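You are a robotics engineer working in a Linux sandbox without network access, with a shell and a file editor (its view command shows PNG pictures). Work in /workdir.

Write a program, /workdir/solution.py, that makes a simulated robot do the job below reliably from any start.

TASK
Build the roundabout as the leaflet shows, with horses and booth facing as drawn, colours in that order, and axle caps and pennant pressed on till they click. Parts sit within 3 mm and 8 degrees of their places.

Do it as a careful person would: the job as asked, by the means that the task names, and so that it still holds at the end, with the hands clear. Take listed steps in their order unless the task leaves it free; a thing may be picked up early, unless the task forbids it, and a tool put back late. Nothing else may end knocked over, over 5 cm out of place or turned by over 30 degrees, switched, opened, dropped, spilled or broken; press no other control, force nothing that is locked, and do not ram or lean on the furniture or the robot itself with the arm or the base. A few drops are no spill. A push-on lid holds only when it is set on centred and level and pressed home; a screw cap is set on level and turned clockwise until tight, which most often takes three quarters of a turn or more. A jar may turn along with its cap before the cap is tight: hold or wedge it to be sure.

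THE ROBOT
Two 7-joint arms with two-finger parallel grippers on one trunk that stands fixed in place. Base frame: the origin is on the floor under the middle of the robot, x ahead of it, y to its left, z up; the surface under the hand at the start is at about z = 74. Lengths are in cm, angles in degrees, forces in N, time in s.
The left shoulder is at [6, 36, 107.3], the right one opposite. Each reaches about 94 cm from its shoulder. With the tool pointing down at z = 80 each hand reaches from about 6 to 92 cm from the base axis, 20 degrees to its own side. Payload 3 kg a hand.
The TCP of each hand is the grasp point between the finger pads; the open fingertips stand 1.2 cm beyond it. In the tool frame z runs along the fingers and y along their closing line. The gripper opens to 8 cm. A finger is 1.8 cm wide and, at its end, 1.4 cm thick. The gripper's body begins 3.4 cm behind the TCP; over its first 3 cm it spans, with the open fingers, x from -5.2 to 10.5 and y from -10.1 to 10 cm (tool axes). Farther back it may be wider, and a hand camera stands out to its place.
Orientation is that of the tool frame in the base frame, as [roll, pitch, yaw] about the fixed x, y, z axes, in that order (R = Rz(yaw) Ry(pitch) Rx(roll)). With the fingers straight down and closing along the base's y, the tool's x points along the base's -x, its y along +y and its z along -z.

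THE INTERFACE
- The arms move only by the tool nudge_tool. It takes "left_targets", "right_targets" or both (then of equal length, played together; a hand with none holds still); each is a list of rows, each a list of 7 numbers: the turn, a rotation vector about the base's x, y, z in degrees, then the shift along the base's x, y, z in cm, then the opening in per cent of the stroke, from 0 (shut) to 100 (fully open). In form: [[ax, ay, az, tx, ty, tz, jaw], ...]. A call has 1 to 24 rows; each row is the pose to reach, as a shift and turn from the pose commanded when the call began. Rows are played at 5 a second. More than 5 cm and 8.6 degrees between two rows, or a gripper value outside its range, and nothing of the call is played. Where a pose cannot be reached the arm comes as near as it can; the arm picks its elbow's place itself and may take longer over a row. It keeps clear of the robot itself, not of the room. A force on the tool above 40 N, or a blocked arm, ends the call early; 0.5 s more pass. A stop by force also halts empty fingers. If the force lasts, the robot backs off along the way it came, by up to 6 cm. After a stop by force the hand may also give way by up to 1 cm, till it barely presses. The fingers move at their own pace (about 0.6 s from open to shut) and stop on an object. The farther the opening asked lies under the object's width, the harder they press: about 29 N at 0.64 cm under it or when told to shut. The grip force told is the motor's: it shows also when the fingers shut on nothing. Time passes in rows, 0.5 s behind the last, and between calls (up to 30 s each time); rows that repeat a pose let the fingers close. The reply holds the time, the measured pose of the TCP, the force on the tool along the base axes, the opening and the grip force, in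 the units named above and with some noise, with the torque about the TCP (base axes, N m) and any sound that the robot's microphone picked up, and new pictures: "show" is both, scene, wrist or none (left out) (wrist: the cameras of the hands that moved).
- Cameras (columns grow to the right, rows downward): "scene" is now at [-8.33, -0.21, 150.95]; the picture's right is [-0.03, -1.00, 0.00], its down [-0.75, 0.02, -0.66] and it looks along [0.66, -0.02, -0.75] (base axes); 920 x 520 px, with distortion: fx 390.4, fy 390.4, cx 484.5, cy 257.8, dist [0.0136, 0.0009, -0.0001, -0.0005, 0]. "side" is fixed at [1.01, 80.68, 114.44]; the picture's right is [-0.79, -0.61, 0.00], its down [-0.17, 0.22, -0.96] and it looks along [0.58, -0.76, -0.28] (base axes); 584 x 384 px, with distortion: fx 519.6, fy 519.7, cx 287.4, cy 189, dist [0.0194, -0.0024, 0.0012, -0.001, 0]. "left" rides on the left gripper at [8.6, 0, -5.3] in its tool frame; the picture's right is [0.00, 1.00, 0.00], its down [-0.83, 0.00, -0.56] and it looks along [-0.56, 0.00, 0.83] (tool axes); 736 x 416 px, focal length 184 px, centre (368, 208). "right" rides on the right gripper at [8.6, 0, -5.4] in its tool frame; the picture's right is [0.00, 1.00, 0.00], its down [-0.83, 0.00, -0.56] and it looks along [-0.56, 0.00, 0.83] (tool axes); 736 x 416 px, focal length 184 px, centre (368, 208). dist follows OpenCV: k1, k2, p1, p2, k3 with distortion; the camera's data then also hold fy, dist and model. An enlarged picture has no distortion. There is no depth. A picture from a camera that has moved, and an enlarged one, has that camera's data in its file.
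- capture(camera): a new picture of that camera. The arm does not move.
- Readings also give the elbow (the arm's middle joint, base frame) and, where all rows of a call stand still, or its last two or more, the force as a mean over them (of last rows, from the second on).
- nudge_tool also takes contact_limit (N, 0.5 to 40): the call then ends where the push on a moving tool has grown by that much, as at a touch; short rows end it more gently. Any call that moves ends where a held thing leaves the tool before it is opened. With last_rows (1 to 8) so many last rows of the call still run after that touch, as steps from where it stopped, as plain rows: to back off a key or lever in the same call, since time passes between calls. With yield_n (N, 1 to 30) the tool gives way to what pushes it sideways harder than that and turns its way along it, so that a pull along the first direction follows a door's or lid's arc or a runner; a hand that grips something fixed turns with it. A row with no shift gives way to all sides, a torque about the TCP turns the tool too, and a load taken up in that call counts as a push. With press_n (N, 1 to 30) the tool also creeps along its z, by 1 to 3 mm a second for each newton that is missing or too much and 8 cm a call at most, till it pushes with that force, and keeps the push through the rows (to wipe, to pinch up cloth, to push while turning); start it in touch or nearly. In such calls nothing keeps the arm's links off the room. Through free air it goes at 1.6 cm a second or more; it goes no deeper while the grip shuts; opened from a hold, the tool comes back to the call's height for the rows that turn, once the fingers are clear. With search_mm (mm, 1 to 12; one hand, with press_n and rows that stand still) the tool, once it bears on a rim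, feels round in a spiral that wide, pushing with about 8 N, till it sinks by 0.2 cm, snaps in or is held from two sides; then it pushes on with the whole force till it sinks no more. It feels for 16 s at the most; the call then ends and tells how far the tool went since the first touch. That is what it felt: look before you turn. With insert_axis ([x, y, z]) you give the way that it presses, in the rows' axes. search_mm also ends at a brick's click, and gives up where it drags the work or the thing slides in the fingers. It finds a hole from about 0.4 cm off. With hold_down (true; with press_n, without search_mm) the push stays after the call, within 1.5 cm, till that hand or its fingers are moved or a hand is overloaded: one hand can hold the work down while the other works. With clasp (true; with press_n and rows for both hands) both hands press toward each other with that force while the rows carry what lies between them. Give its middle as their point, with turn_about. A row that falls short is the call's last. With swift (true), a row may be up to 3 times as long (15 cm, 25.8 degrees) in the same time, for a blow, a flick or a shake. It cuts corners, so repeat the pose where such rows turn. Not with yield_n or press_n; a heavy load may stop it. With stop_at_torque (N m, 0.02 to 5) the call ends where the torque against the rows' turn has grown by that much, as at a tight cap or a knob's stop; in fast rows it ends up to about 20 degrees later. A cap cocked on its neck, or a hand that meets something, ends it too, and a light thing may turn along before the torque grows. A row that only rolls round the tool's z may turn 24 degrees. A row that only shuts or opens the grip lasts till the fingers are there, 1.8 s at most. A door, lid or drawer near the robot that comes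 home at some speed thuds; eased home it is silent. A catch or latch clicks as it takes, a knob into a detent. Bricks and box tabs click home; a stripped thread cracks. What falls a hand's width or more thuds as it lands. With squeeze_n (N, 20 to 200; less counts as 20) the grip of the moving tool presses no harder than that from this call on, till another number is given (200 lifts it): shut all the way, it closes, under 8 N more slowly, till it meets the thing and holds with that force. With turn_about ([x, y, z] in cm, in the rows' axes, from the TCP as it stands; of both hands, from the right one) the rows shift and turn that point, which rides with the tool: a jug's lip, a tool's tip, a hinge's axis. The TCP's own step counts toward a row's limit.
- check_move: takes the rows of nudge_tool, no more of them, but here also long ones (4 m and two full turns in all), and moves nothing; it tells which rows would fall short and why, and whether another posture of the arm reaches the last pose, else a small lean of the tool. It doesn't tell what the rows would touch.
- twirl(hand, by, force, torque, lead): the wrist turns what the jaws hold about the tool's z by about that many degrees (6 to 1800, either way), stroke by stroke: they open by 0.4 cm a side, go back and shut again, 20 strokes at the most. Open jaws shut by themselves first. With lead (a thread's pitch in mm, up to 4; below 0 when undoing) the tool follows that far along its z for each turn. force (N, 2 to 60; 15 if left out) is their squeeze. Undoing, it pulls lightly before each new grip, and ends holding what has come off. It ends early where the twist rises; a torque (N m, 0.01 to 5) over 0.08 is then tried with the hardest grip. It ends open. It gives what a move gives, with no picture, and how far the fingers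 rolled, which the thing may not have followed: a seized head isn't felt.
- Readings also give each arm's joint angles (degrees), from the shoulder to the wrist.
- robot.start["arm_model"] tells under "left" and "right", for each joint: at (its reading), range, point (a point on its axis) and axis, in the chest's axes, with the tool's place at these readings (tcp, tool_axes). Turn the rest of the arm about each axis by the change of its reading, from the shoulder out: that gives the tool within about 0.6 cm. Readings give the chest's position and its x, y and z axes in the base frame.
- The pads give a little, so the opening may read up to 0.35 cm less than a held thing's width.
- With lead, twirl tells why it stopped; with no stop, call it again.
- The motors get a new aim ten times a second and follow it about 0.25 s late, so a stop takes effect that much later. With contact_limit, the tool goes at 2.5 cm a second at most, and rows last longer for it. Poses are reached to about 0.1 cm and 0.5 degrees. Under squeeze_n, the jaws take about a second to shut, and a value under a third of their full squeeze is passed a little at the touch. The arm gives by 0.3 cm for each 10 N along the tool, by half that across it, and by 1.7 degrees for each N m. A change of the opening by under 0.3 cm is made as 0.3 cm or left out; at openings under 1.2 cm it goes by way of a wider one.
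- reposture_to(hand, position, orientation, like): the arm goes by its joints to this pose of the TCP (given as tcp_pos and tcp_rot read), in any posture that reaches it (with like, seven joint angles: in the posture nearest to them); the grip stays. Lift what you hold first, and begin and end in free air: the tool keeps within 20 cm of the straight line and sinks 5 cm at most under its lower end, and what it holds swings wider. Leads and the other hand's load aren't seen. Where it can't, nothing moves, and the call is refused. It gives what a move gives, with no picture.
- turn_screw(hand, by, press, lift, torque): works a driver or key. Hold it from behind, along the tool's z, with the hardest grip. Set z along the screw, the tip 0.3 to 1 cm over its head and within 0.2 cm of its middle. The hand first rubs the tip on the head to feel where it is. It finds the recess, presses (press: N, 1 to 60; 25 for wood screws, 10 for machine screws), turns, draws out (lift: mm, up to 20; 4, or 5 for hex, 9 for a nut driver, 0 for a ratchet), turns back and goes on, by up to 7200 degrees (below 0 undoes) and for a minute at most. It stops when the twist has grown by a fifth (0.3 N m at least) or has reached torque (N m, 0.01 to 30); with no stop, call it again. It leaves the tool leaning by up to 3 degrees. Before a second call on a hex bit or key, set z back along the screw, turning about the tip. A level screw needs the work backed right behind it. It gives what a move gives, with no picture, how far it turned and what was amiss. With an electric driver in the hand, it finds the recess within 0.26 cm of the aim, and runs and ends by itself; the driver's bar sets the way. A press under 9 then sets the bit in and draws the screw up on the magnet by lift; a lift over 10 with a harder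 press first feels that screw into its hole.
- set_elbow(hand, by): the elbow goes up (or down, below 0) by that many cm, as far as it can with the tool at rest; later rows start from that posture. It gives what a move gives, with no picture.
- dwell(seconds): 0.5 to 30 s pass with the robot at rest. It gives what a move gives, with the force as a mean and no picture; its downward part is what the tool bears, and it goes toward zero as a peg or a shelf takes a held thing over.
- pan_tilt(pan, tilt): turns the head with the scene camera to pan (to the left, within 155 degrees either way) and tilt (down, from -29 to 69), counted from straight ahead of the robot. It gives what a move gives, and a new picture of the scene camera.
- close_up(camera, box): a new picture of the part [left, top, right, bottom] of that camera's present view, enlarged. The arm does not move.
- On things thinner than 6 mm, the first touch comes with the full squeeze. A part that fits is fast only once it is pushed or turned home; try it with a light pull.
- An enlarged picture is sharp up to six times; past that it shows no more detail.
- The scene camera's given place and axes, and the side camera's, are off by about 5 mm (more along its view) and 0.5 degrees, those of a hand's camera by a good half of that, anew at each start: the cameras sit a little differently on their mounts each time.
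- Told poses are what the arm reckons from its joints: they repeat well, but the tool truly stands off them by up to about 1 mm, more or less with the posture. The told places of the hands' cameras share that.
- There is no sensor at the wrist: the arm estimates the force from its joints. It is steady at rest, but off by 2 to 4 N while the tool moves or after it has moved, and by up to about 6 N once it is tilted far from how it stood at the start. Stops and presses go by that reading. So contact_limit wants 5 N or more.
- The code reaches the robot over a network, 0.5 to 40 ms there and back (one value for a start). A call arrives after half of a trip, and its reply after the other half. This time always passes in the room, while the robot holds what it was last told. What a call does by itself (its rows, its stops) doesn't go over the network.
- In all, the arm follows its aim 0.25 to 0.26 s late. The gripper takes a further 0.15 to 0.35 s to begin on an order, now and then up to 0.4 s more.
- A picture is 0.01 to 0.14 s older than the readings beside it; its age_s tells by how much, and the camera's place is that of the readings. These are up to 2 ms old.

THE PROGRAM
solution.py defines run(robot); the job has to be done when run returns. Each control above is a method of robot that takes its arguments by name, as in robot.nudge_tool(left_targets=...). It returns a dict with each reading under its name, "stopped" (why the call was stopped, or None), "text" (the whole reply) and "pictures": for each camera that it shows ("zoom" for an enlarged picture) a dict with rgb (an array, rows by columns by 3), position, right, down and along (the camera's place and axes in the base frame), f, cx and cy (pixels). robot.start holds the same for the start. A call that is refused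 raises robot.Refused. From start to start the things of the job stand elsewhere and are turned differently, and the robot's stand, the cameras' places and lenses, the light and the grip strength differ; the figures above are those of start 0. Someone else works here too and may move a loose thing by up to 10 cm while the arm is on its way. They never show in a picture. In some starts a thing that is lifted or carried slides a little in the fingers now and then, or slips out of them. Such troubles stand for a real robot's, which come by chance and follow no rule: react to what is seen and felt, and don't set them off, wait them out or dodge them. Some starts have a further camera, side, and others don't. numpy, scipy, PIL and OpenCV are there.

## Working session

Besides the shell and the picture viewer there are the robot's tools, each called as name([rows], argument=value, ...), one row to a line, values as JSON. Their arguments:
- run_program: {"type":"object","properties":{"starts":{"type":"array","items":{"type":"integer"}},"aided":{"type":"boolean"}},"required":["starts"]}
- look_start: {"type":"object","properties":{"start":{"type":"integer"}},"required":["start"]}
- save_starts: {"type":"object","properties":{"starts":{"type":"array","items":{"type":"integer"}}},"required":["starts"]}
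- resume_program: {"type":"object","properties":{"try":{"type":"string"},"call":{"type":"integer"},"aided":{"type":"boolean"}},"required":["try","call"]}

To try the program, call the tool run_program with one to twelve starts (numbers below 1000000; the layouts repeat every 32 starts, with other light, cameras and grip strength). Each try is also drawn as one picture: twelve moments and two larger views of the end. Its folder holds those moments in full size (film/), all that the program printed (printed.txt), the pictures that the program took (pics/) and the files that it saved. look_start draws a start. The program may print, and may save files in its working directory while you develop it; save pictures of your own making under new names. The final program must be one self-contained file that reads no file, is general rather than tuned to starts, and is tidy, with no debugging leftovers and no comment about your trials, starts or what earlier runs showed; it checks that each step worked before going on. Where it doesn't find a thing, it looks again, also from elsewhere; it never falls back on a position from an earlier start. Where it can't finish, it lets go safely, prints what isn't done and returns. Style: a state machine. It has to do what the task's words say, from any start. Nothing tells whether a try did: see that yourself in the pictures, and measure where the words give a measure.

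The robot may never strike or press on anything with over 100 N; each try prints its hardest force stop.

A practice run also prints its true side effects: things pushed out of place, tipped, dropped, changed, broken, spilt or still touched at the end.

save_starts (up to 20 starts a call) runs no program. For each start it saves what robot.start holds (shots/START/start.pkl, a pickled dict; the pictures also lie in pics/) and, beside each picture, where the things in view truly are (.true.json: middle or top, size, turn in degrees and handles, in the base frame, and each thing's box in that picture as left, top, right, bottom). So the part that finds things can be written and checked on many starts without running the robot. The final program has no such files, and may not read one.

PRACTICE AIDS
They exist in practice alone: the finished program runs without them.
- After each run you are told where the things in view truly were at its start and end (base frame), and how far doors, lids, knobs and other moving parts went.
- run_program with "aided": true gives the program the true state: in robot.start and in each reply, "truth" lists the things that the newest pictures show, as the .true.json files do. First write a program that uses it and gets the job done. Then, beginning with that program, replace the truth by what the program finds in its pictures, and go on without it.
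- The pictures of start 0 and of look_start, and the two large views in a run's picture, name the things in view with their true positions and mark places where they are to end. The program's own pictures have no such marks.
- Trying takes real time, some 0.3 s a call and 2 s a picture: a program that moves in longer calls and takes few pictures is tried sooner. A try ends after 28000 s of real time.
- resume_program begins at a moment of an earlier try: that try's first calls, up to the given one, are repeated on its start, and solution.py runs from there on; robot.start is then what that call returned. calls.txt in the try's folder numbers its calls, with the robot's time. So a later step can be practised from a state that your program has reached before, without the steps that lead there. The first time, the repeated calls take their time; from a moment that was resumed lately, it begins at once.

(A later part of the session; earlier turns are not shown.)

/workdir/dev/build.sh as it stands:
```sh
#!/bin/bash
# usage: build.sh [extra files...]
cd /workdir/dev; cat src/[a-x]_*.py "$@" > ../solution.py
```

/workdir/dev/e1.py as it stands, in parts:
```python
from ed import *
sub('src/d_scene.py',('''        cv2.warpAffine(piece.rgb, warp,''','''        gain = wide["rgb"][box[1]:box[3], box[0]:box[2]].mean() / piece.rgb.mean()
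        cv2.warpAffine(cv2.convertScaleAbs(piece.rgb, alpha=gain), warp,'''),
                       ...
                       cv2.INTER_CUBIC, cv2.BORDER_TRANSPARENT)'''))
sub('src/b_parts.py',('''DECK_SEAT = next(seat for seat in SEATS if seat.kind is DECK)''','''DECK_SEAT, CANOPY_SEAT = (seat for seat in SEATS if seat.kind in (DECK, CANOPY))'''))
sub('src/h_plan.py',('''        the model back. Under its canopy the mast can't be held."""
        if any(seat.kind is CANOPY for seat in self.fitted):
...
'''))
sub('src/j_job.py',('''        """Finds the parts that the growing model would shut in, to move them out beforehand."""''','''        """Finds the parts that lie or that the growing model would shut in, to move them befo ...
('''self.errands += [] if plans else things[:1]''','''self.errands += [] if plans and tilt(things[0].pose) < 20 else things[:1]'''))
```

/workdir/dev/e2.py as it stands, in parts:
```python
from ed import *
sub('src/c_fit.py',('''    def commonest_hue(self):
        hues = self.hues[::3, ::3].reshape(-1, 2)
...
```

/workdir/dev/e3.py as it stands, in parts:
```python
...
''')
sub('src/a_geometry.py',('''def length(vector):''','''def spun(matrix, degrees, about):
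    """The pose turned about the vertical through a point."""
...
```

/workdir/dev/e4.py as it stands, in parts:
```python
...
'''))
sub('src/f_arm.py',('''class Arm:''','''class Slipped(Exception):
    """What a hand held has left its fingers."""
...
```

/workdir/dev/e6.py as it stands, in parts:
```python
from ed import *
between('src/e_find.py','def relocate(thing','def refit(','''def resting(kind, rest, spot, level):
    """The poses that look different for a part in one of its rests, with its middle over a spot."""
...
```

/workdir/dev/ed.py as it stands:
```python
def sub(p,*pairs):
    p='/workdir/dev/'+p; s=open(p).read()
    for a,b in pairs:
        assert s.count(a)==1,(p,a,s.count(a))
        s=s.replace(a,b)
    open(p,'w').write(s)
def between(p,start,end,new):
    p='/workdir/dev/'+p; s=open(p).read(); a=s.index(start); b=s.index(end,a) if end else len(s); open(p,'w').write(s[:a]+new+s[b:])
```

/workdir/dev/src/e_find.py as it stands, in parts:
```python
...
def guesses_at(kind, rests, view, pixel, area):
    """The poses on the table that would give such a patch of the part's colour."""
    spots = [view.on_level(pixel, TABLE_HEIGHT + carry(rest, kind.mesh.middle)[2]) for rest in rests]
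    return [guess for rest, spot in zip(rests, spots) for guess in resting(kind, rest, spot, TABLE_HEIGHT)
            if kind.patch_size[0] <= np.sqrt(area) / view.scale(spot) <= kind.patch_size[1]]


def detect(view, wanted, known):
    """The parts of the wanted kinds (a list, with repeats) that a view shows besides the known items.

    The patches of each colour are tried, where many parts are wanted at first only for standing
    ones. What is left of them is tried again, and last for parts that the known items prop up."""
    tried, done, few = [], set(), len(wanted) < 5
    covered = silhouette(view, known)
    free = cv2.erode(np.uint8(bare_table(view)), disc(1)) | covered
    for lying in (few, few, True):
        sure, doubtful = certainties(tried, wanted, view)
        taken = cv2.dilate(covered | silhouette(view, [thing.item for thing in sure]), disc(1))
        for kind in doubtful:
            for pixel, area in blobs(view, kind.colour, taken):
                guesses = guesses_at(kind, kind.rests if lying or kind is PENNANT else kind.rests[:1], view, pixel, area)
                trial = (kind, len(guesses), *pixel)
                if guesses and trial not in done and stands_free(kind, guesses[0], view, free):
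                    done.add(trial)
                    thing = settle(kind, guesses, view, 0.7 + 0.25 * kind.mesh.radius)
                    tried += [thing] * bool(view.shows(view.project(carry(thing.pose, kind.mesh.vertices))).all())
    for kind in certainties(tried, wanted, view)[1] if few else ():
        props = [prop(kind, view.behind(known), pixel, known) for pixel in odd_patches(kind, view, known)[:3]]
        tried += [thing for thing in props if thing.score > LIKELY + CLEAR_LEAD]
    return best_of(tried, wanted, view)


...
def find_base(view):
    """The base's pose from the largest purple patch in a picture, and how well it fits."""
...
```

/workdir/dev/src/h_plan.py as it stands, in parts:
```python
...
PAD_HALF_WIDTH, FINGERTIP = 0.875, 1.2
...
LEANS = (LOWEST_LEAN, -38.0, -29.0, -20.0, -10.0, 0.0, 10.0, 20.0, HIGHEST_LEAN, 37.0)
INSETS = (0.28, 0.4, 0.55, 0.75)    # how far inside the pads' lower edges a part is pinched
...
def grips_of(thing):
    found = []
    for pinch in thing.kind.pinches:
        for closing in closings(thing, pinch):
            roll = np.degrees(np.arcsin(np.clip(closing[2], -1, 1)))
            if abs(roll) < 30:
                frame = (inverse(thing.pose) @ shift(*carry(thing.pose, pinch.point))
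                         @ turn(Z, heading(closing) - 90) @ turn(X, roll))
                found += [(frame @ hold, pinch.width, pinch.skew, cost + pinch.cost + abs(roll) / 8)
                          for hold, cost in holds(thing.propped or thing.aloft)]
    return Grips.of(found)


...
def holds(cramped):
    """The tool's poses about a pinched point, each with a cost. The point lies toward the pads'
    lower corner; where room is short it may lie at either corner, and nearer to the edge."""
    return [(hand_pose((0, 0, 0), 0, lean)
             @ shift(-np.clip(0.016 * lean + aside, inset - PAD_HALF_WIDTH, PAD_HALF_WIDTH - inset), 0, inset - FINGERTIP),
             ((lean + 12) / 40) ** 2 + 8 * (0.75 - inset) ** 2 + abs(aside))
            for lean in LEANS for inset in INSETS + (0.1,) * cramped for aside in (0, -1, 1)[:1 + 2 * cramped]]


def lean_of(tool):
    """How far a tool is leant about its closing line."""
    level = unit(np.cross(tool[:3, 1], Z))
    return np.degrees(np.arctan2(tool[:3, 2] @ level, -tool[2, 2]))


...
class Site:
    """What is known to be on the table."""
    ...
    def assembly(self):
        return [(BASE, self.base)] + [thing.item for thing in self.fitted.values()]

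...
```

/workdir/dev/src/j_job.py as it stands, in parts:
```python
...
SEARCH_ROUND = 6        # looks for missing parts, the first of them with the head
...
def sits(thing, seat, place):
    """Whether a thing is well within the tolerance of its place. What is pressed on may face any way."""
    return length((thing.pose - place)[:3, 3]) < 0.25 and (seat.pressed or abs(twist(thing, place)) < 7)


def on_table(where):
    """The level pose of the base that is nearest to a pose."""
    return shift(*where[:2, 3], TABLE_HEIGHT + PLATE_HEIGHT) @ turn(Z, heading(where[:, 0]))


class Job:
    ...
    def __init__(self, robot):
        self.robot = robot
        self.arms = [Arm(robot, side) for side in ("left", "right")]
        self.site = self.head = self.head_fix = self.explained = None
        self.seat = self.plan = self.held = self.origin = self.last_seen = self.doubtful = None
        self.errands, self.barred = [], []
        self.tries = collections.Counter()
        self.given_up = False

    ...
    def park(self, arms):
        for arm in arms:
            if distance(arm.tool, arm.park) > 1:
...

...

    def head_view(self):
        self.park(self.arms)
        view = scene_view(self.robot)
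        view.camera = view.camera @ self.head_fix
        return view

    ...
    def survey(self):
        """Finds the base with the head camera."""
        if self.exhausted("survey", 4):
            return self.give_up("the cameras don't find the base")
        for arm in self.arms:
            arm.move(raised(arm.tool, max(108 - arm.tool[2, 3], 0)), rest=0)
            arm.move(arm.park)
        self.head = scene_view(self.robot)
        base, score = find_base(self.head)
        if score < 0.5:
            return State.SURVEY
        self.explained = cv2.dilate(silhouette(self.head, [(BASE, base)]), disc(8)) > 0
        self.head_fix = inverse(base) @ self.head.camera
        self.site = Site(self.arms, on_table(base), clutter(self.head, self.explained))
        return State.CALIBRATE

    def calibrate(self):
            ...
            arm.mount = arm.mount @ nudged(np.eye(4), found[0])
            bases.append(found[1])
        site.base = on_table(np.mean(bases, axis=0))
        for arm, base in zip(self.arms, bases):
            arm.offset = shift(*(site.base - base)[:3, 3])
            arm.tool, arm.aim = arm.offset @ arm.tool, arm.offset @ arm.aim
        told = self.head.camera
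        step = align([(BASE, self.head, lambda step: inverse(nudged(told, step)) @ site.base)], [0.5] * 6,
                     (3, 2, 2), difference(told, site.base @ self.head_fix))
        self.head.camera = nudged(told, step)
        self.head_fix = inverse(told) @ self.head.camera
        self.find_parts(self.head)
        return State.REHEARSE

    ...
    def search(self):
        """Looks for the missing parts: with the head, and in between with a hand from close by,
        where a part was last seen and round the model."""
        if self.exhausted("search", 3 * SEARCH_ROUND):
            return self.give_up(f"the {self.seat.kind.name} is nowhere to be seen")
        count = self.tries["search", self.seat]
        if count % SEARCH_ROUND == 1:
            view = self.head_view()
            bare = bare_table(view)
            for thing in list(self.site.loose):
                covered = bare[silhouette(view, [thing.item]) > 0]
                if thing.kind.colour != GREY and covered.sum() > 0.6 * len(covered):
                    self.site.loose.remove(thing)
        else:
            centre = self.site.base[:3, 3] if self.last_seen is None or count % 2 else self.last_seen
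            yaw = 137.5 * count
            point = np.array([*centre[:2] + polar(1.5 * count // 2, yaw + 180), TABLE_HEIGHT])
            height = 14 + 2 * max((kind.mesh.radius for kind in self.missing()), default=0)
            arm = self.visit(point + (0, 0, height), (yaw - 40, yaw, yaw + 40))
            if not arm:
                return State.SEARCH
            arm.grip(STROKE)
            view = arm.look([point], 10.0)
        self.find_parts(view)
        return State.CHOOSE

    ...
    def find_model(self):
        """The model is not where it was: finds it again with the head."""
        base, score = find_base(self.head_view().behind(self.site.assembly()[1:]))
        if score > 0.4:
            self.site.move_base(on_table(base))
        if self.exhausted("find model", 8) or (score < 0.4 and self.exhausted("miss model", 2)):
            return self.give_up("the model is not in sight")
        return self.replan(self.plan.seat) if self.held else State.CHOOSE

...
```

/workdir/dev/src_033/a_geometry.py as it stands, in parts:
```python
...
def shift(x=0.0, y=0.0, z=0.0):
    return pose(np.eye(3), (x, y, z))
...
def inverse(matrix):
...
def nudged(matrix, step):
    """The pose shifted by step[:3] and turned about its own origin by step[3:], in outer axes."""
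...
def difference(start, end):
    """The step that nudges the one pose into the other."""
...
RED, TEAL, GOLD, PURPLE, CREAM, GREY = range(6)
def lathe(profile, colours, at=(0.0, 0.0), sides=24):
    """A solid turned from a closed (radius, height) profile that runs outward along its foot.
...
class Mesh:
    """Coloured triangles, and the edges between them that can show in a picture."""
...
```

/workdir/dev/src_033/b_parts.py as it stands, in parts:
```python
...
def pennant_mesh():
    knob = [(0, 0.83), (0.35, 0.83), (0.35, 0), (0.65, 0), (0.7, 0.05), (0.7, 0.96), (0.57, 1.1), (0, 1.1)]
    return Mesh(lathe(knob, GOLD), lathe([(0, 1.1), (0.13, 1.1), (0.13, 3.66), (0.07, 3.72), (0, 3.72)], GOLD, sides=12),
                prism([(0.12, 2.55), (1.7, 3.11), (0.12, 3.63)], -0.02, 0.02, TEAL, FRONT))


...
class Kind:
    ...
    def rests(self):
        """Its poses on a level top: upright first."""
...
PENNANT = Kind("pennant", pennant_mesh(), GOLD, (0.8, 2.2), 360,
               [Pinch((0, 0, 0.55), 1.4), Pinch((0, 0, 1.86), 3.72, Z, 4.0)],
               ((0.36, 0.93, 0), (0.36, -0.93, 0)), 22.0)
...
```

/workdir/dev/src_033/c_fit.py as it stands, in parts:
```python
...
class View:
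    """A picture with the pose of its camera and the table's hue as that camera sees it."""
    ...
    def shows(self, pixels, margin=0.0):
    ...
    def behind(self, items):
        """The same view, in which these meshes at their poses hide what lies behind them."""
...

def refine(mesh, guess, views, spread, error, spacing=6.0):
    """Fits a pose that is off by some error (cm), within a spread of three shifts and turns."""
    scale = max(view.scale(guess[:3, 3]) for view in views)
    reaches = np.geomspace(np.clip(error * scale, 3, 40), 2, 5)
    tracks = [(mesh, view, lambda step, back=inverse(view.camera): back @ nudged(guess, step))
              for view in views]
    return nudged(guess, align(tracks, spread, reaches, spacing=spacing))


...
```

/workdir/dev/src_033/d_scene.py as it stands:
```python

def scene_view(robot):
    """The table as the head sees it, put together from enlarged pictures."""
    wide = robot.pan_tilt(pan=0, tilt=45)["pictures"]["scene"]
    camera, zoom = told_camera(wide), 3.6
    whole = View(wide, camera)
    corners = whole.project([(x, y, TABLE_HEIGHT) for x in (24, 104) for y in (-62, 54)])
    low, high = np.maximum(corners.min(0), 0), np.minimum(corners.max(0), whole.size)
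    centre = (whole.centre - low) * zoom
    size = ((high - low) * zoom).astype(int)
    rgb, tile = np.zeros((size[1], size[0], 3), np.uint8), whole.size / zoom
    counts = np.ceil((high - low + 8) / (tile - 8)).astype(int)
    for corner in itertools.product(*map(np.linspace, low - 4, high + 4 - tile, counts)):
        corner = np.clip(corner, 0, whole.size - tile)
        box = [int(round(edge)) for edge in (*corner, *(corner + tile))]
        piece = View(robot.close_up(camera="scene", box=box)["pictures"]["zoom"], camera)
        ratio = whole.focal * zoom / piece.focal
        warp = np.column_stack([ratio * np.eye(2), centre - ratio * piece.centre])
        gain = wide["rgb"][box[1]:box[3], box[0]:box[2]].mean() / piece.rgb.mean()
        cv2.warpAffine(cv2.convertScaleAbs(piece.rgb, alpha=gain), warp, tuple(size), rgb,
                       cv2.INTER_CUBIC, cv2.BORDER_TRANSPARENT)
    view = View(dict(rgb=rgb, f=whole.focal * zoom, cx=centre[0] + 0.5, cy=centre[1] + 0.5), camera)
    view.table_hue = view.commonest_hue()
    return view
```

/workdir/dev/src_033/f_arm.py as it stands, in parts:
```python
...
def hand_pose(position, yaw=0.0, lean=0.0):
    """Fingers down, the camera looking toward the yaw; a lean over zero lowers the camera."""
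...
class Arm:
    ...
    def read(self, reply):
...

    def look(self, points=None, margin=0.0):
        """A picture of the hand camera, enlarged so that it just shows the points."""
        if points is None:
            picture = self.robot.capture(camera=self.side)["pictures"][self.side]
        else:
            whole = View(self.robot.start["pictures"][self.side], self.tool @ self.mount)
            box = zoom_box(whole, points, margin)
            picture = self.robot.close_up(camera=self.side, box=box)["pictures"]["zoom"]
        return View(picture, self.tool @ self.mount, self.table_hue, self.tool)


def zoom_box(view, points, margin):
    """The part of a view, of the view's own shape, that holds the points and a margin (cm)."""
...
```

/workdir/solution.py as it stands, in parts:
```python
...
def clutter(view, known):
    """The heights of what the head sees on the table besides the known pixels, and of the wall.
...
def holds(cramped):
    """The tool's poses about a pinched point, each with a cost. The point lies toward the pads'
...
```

View /workdir/dev/s1.png

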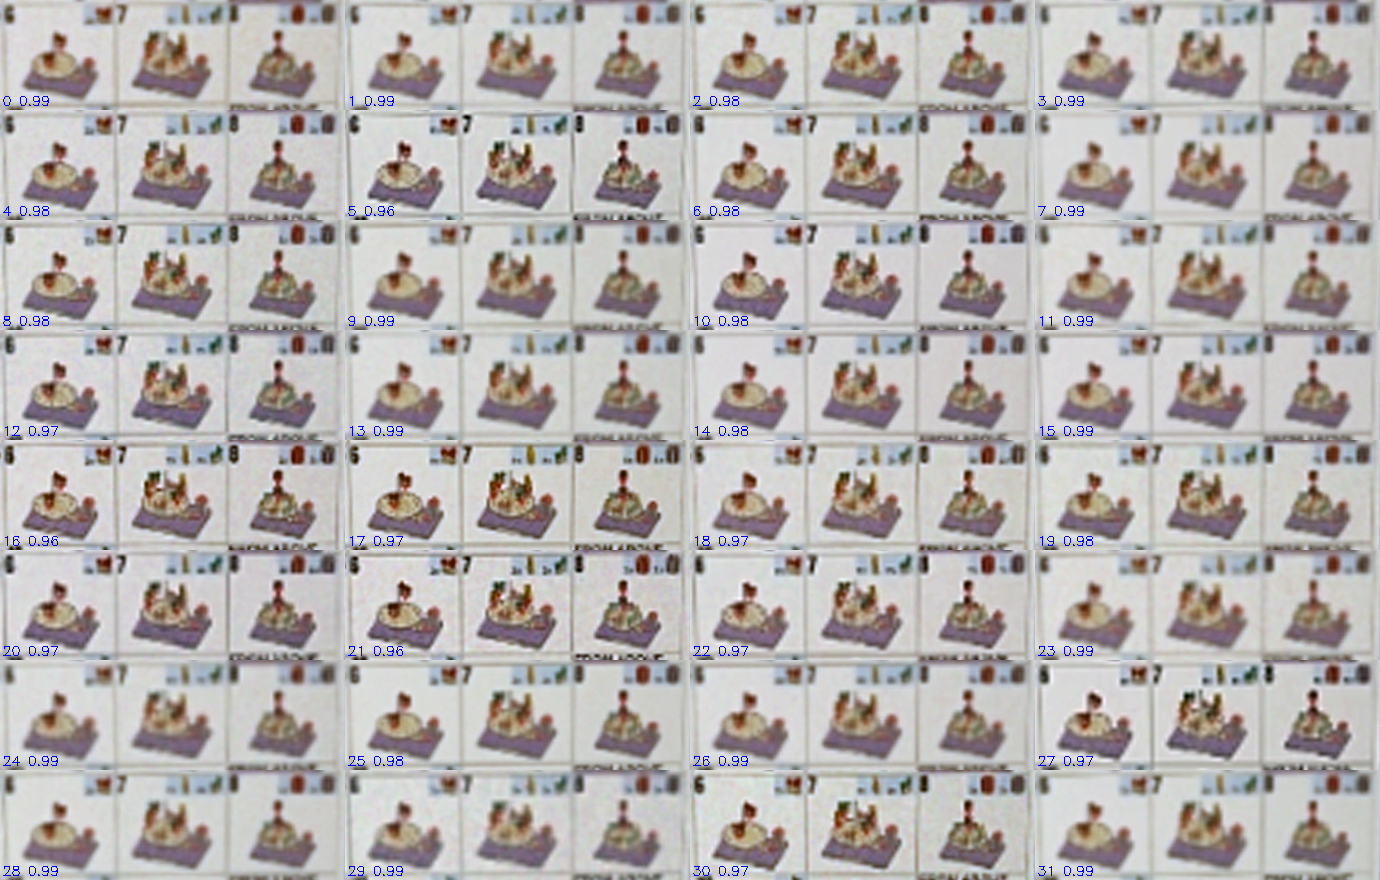

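```bash
cd /workdir/dev; cp -r src src_036; cat ed.py; python - <<'E'
from ed import *
import re
p='src/a_geometry.py'; s=open(p).read()
open(p,'w').write('''"""Builds the model roundabout as its leaflet shows.

The head camera finds the base and the parts by fitting their meshes to its pictures. Then, step by
step, a hand takes the next part, measures it in the fingers and measures its pin with the hand
camera, threads it on by touch and checks that it sits. A part that lies badly is first set down
upright, one that is shut in is freed, and one that has slipped or been moved is looked for again.
"""

'''+s)
sub('src/c_fit.py',('''def refine(mesh, guess, views, spread, error, spacing=6.0):
    """Fits a pose that is off by some error (cm), within a spread of three shifts and turns."""
    scale = max(view.scale(guess[:3, 3]) for view in views)
    reaches = np.geomspace(np.clip(error * scale, 3, 40), 2, 5)
    tracks = [(mesh, view, lambda step, back=inverse(view.camera): back @ nudged(guess, step))
              for view in views]
''','''def refine(mesh, guess, view, spread, error, spacing=6.0):
    """Fits a pose that is off by some error (cm), within a spread of three shifts and turns."""
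    back = inverse(view.camera)
    reaches = np.geomspace(np.clip(error * view.scale(guess[:3, 3]), 3, 40), 2, 5)
    tracks = [(mesh, view, lambda step: back @ nudged(guess, step))]
'''))
p='src/e_find.py'; s=open(p).read()
s,n=re.subn(r'(refine\([\w.]+, \w+, )\[(\w+)\]',r'\1\2',s); print(n); open(p,'w').write(s)
sub('src/e_find.py',('''                guesses = guesses_at(kind, kind.rests if lying or kind is PENNANT else kind.rests[:1], view, pixel, area)
''','''                rests = kind.rests if lying or kind is PENNANT else kind.rests[:1]
                guesses = guesses_at(kind, rests, view, pixel, area)
'''))
sub('src/b_parts.py',('''    return Mesh(lathe(knob, GOLD), lathe([(0, 1.1), (0.13, 1.1), (0.13, 3.66), (0.07, 3.72), (0, 3.72)], GOLD, sides=12),
''','''    pole = [(0, 1.1), (0.13, 1.1), (0.13, 3.66), (0.07, 3.72), (0, 3.72)]
    return Mesh(lathe(knob, GOLD), lathe(pole, GOLD, sides=12),
'''))
between('src/h_plan.py','''    return [(hand_pose((0, 0, 0), 0, lean)
''','''

def lean_of''','''    found = []
    for lean, inset, aside in itertools.product(LEANS, INSETS + (0.1,) * cramped, (0, -1, 1) if cramped else (0,)):
        across = np.clip(0.016 * lean + aside, inset - PAD_HALF_WIDTH, PAD_HALF_WIDTH - inset)
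        found.append((hand_pose((0, 0, 0), 0, lean) @ shift(-across, 0, inset - FINGERTIP),
                      ((lean + 12) / 40) ** 2 + 8 * (0.75 - inset) ** 2 + abs(aside)))
    return found
''')
between('src/f_arm.py','    def look(self, points=None','        return View(picture, self.tool','''    def look(self, points, margin):
        """A picture of the hand camera, enlarged so that it just shows the points and a margin (cm)."""
        whole = View(self.robot.start["pictures"][self.side], self.tool @ self.mount)
        picture = self.robot.close_up(camera=self.side, box=zoom_box(whole, points, margin))["pictures"]["zoom"]
''')
sub('src/d_scene.py',('def scene_view(robot):','def scene_view(robot, attempt):'),
 ('''put together from enlarged pictures."""
    wide = robot.pan_tilt(pan=0, tilt=45)["pictures"]["scene"]''','''put together from enlarged pictures. The head is turned
    another way for each attempt."""
    wide = robot.pan_tilt(pan=HEAD_PANS[attempt % len(HEAD_PANS)], tilt=HEAD_TILT)["pictures"]["scene"]'''))
p='src/d_scene.py'; s=open(p).read(); open(p,'w').write('\n\nHEAD_PANS, HEAD_TILT = (0, -6, 6), 45\n'+s)
sub('src/j_job.py',
 ('self.site = self.head = self.head_fix = self.explained = None','self.site = self.head = self.head_fix = self.base_seen = self.explained = None'),
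 ('''    def head_view(self):
        self.park(self.arms)
        view = scene_view(self.robot)
''','''    def head_view(self, attempt):
        self.park(self.arms)
        view = scene_view(self.robot, attempt)
'''),
 ('self.head = scene_view(self.robot)','self.head = scene_view(self.robot, self.tries["survey", None] - 1)'),
 ('''        self.head_fix = inverse(base) @ self.head.camera
        self.site = Site(self.arms, on_table(base), clutter(self.head, self.explained))''','''        self.site, self.base_seen = Site(self.arms, on_table(base), clutter(self.head, self.explained)), base'''),
 ('difference(told, site.base @ self.head_fix))','difference(told, site.base @ inverse(self.base_seen) @ told))'),
 ('view = self.head_view()\n','view = self.head_view(count // SEARCH_ROUND)\n'),
 ('base, score = find_base(self.head_view().behind(self.site.assembly()[1:]))','view = self.head_view(self.tries["find model", self.seat])\n        base, score = find_base(view.behind(self.site.assembly()[1:]))'))
E
diff -r src_036 src | grep '^[<>]' | cut -c1-130 | tail -60; ./build.sh; awk 'length>120{print FNR": "length}' ../solution.py; python unused.py
```

```text
def sub(p,*pairs):
    p='/workdir/dev/'+p; s=open(p).read()
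    for a,b in pairs:
        assert s.count(a)==1,(p,a,s.count(a))
        s=s.replace(a,b)
    open(p,'w').write(s)
def between(p,start,end,new):
    p='/workdir/dev/'+p; s=open(p).read(); a=s.index(start); b=s.index(end,a) if end else len(s); open(p,'w').write(s[:a]+new+s[b:])
6
> 
> def scene_view(robot, attempt):
>     """The table as the head sees it, put together from enlarged pictures. The head is turned
>     another way for each attempt."""
>     wide = robot.pan_tilt(pan=HEAD_PANS[attempt % len(HEAD_PANS)], tilt=HEAD_TILT)["pictures"]["scene"]
<             where = refine(kind.mesh, where, [small], spread, 0.25, 3.0)
>             where = refine(kind.mesh, where, small, spread, 0.25, 3.0)
<                 where = refine(kind.mesh, where, [view], spread * (1, 1, 0.3, 1, 1, 1), 0.06)
>                 where = refine(kind.mesh, where, view, spread * (1, 1, 0.3, 1, 1, 1), 0.06)
<             where = refine(mesh, where, [picture], PROPPED_SPREAD, error * mesh.radius, 3.0 + 3 * (picture is view))
>             where = refine(mesh, where, picture, PROPPED_SPREAD, error * mesh.radius, 3.0 + 3 * (picture is view))
<         poses = [view.tool @ refine(mesh, guess, [local], spread, error) for guess in guesses]
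>         poses = [view.tool @ refine(mesh, guess, local, spread, error) for guess in guesses]
<                 guesses = guesses_at(kind, kind.rests if lying or kind is PENNANT else kind.rests[:1], view, pixel, area)
>                 rests = kind.rests if lying or kind is PENNANT else kind.rests[:1]
>                 guesses = guesses_at(kind, rests, view, pixel, area)
<         poses = [refine(BASE, where, [small], (0.3, 0.3, 0.4, 0.7, 0.7, 2.0), 0.3) for where in starts]
<         poses = [refine(BASE, where, [view], (0.3, 0.3, 0.3, 0.5, 0.5, 1.0), 0.1) for where in poses]
>         poses = [refine(BASE, where, small, (0.3, 0.3, 0.4, 0.7, 0.7, 2.0), 0.3) for where in starts]
>         poses = [refine(BASE, where, view, (0.3, 0.3, 0.3, 0.5, 0.5, 1.0), 0.1) for where in poses]
<     def look(self, points=None, margin=0.0):
<         """A picture of the hand camera, enlarged so that it just shows the points."""
<         if points is None:
<             picture = self.robot.capture(camera=self.side)["pictures"][self.side]
<         else:
<             whole = View(self.robot.start["pictures"][self.side], self.tool @ self.mount)
<             box = zoom_box(whole, points, margin)
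<             picture = self.robot.close_up(camera=self.side, box=box)["pictures"]["zoom"]
>     def look(self, points, margin):
>         """A picture of the hand camera, enlarged so that it just shows the points and a margin (cm)."""
>         whole = View(self.robot.start["pictures"][self.side], self.tool @ self.mount)
>         picture = self.robot.close_up(camera=self.side, box=zoom_box(whole, points, margin))["pictures"]["zoom"]
<     return [(hand_pose((0, 0, 0), 0, lean)
<              @ shift(-np.clip(0.016 * lean + aside, inset - PAD_HALF_WIDTH, PAD_HALF_WIDTH - inset), 0, inset - FINGERTIP),
<              ((lean + 12) / 40) ** 2 + 8 * (0.75 - inset) ** 2 + abs(aside))
<             for lean in LEANS for inset in INSETS + (0.1,) * cramped for aside in (0, -1, 1)[:1 + 2 * cramped]]
>     found = []
>     for lean, inset, aside in itertools.product(LEANS, INSETS + (0.1,) * cramped, (0, -1, 1) if cramped else (0,)):
>         across = np.clip(0.016 * lean + aside, inset - PAD_HALF_WIDTH, PAD_HALF_WIDTH - inset)
>         found.append((hand_pose((0, 0, 0), 0, lean) @ shift(-across, 0, inset - FINGERTIP),
>                       ((lean + 12) / 40) ** 2 + 8 * (0.75 - inset) ** 2 + abs(aside)))
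>     return found
<         self.site = self.head = self.head_fix = self.explained = None
>         self.site = self.head = self.head_fix = self.base_seen = self.explained = None
<     def head_view(self):
>     def head_view(self, attempt):
<         view = scene_view(self.robot)
>         view = scene_view(self.robot, attempt)
<         self.head = scene_view(self.robot)
>         self.head = scene_view(self.robot, self.tries["survey", None] - 1)
<         self.head_fix = inverse(base) @ self.head.camera
<         self.site = Site(self.arms, on_table(base), clutter(self.head, self.explained))
>         self.site, self.base_seen = Site(self.arms, on_table(base), clutter(self.head, self.explained)), base
<                      (3, 2, 2), difference(told, site.base @ self.head_fix))
>                      (3, 2, 2), difference(told, site.base @ inverse(self.base_seen) @ told))
<             view = self.head_view()
>             view = self.head_view(count // SEARCH_ROUND)
<         base, score = find_base(self.head_view().behind(self.site.assembly()[1:]))
>         view = self.head_view(self.tries["find model", self.seat])
>         base, score = find_base(view.behind(self.site.assembly()[1:]))
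once: ['__getitem__', 'check', 'examine', 'find_model', 'press', 'recover', 'rehearse', 'release', 'retreat', 'shift_model']
attrs never read set()
```

```bash
cd /workdir/dev; ./build.sh x_dev.py; python -c "
import importlib.util as u; s=u.spec_from_file_location('s','/workdir/solution.py'); import os; os.chdir('/tmp'); m=u.module_from_spec(s); import sys; sys.modules['s']=m; s.loader.exec_module(m); print(len(m.holds(True)),len(m.holds(False)))"
```

```text
150 40
```

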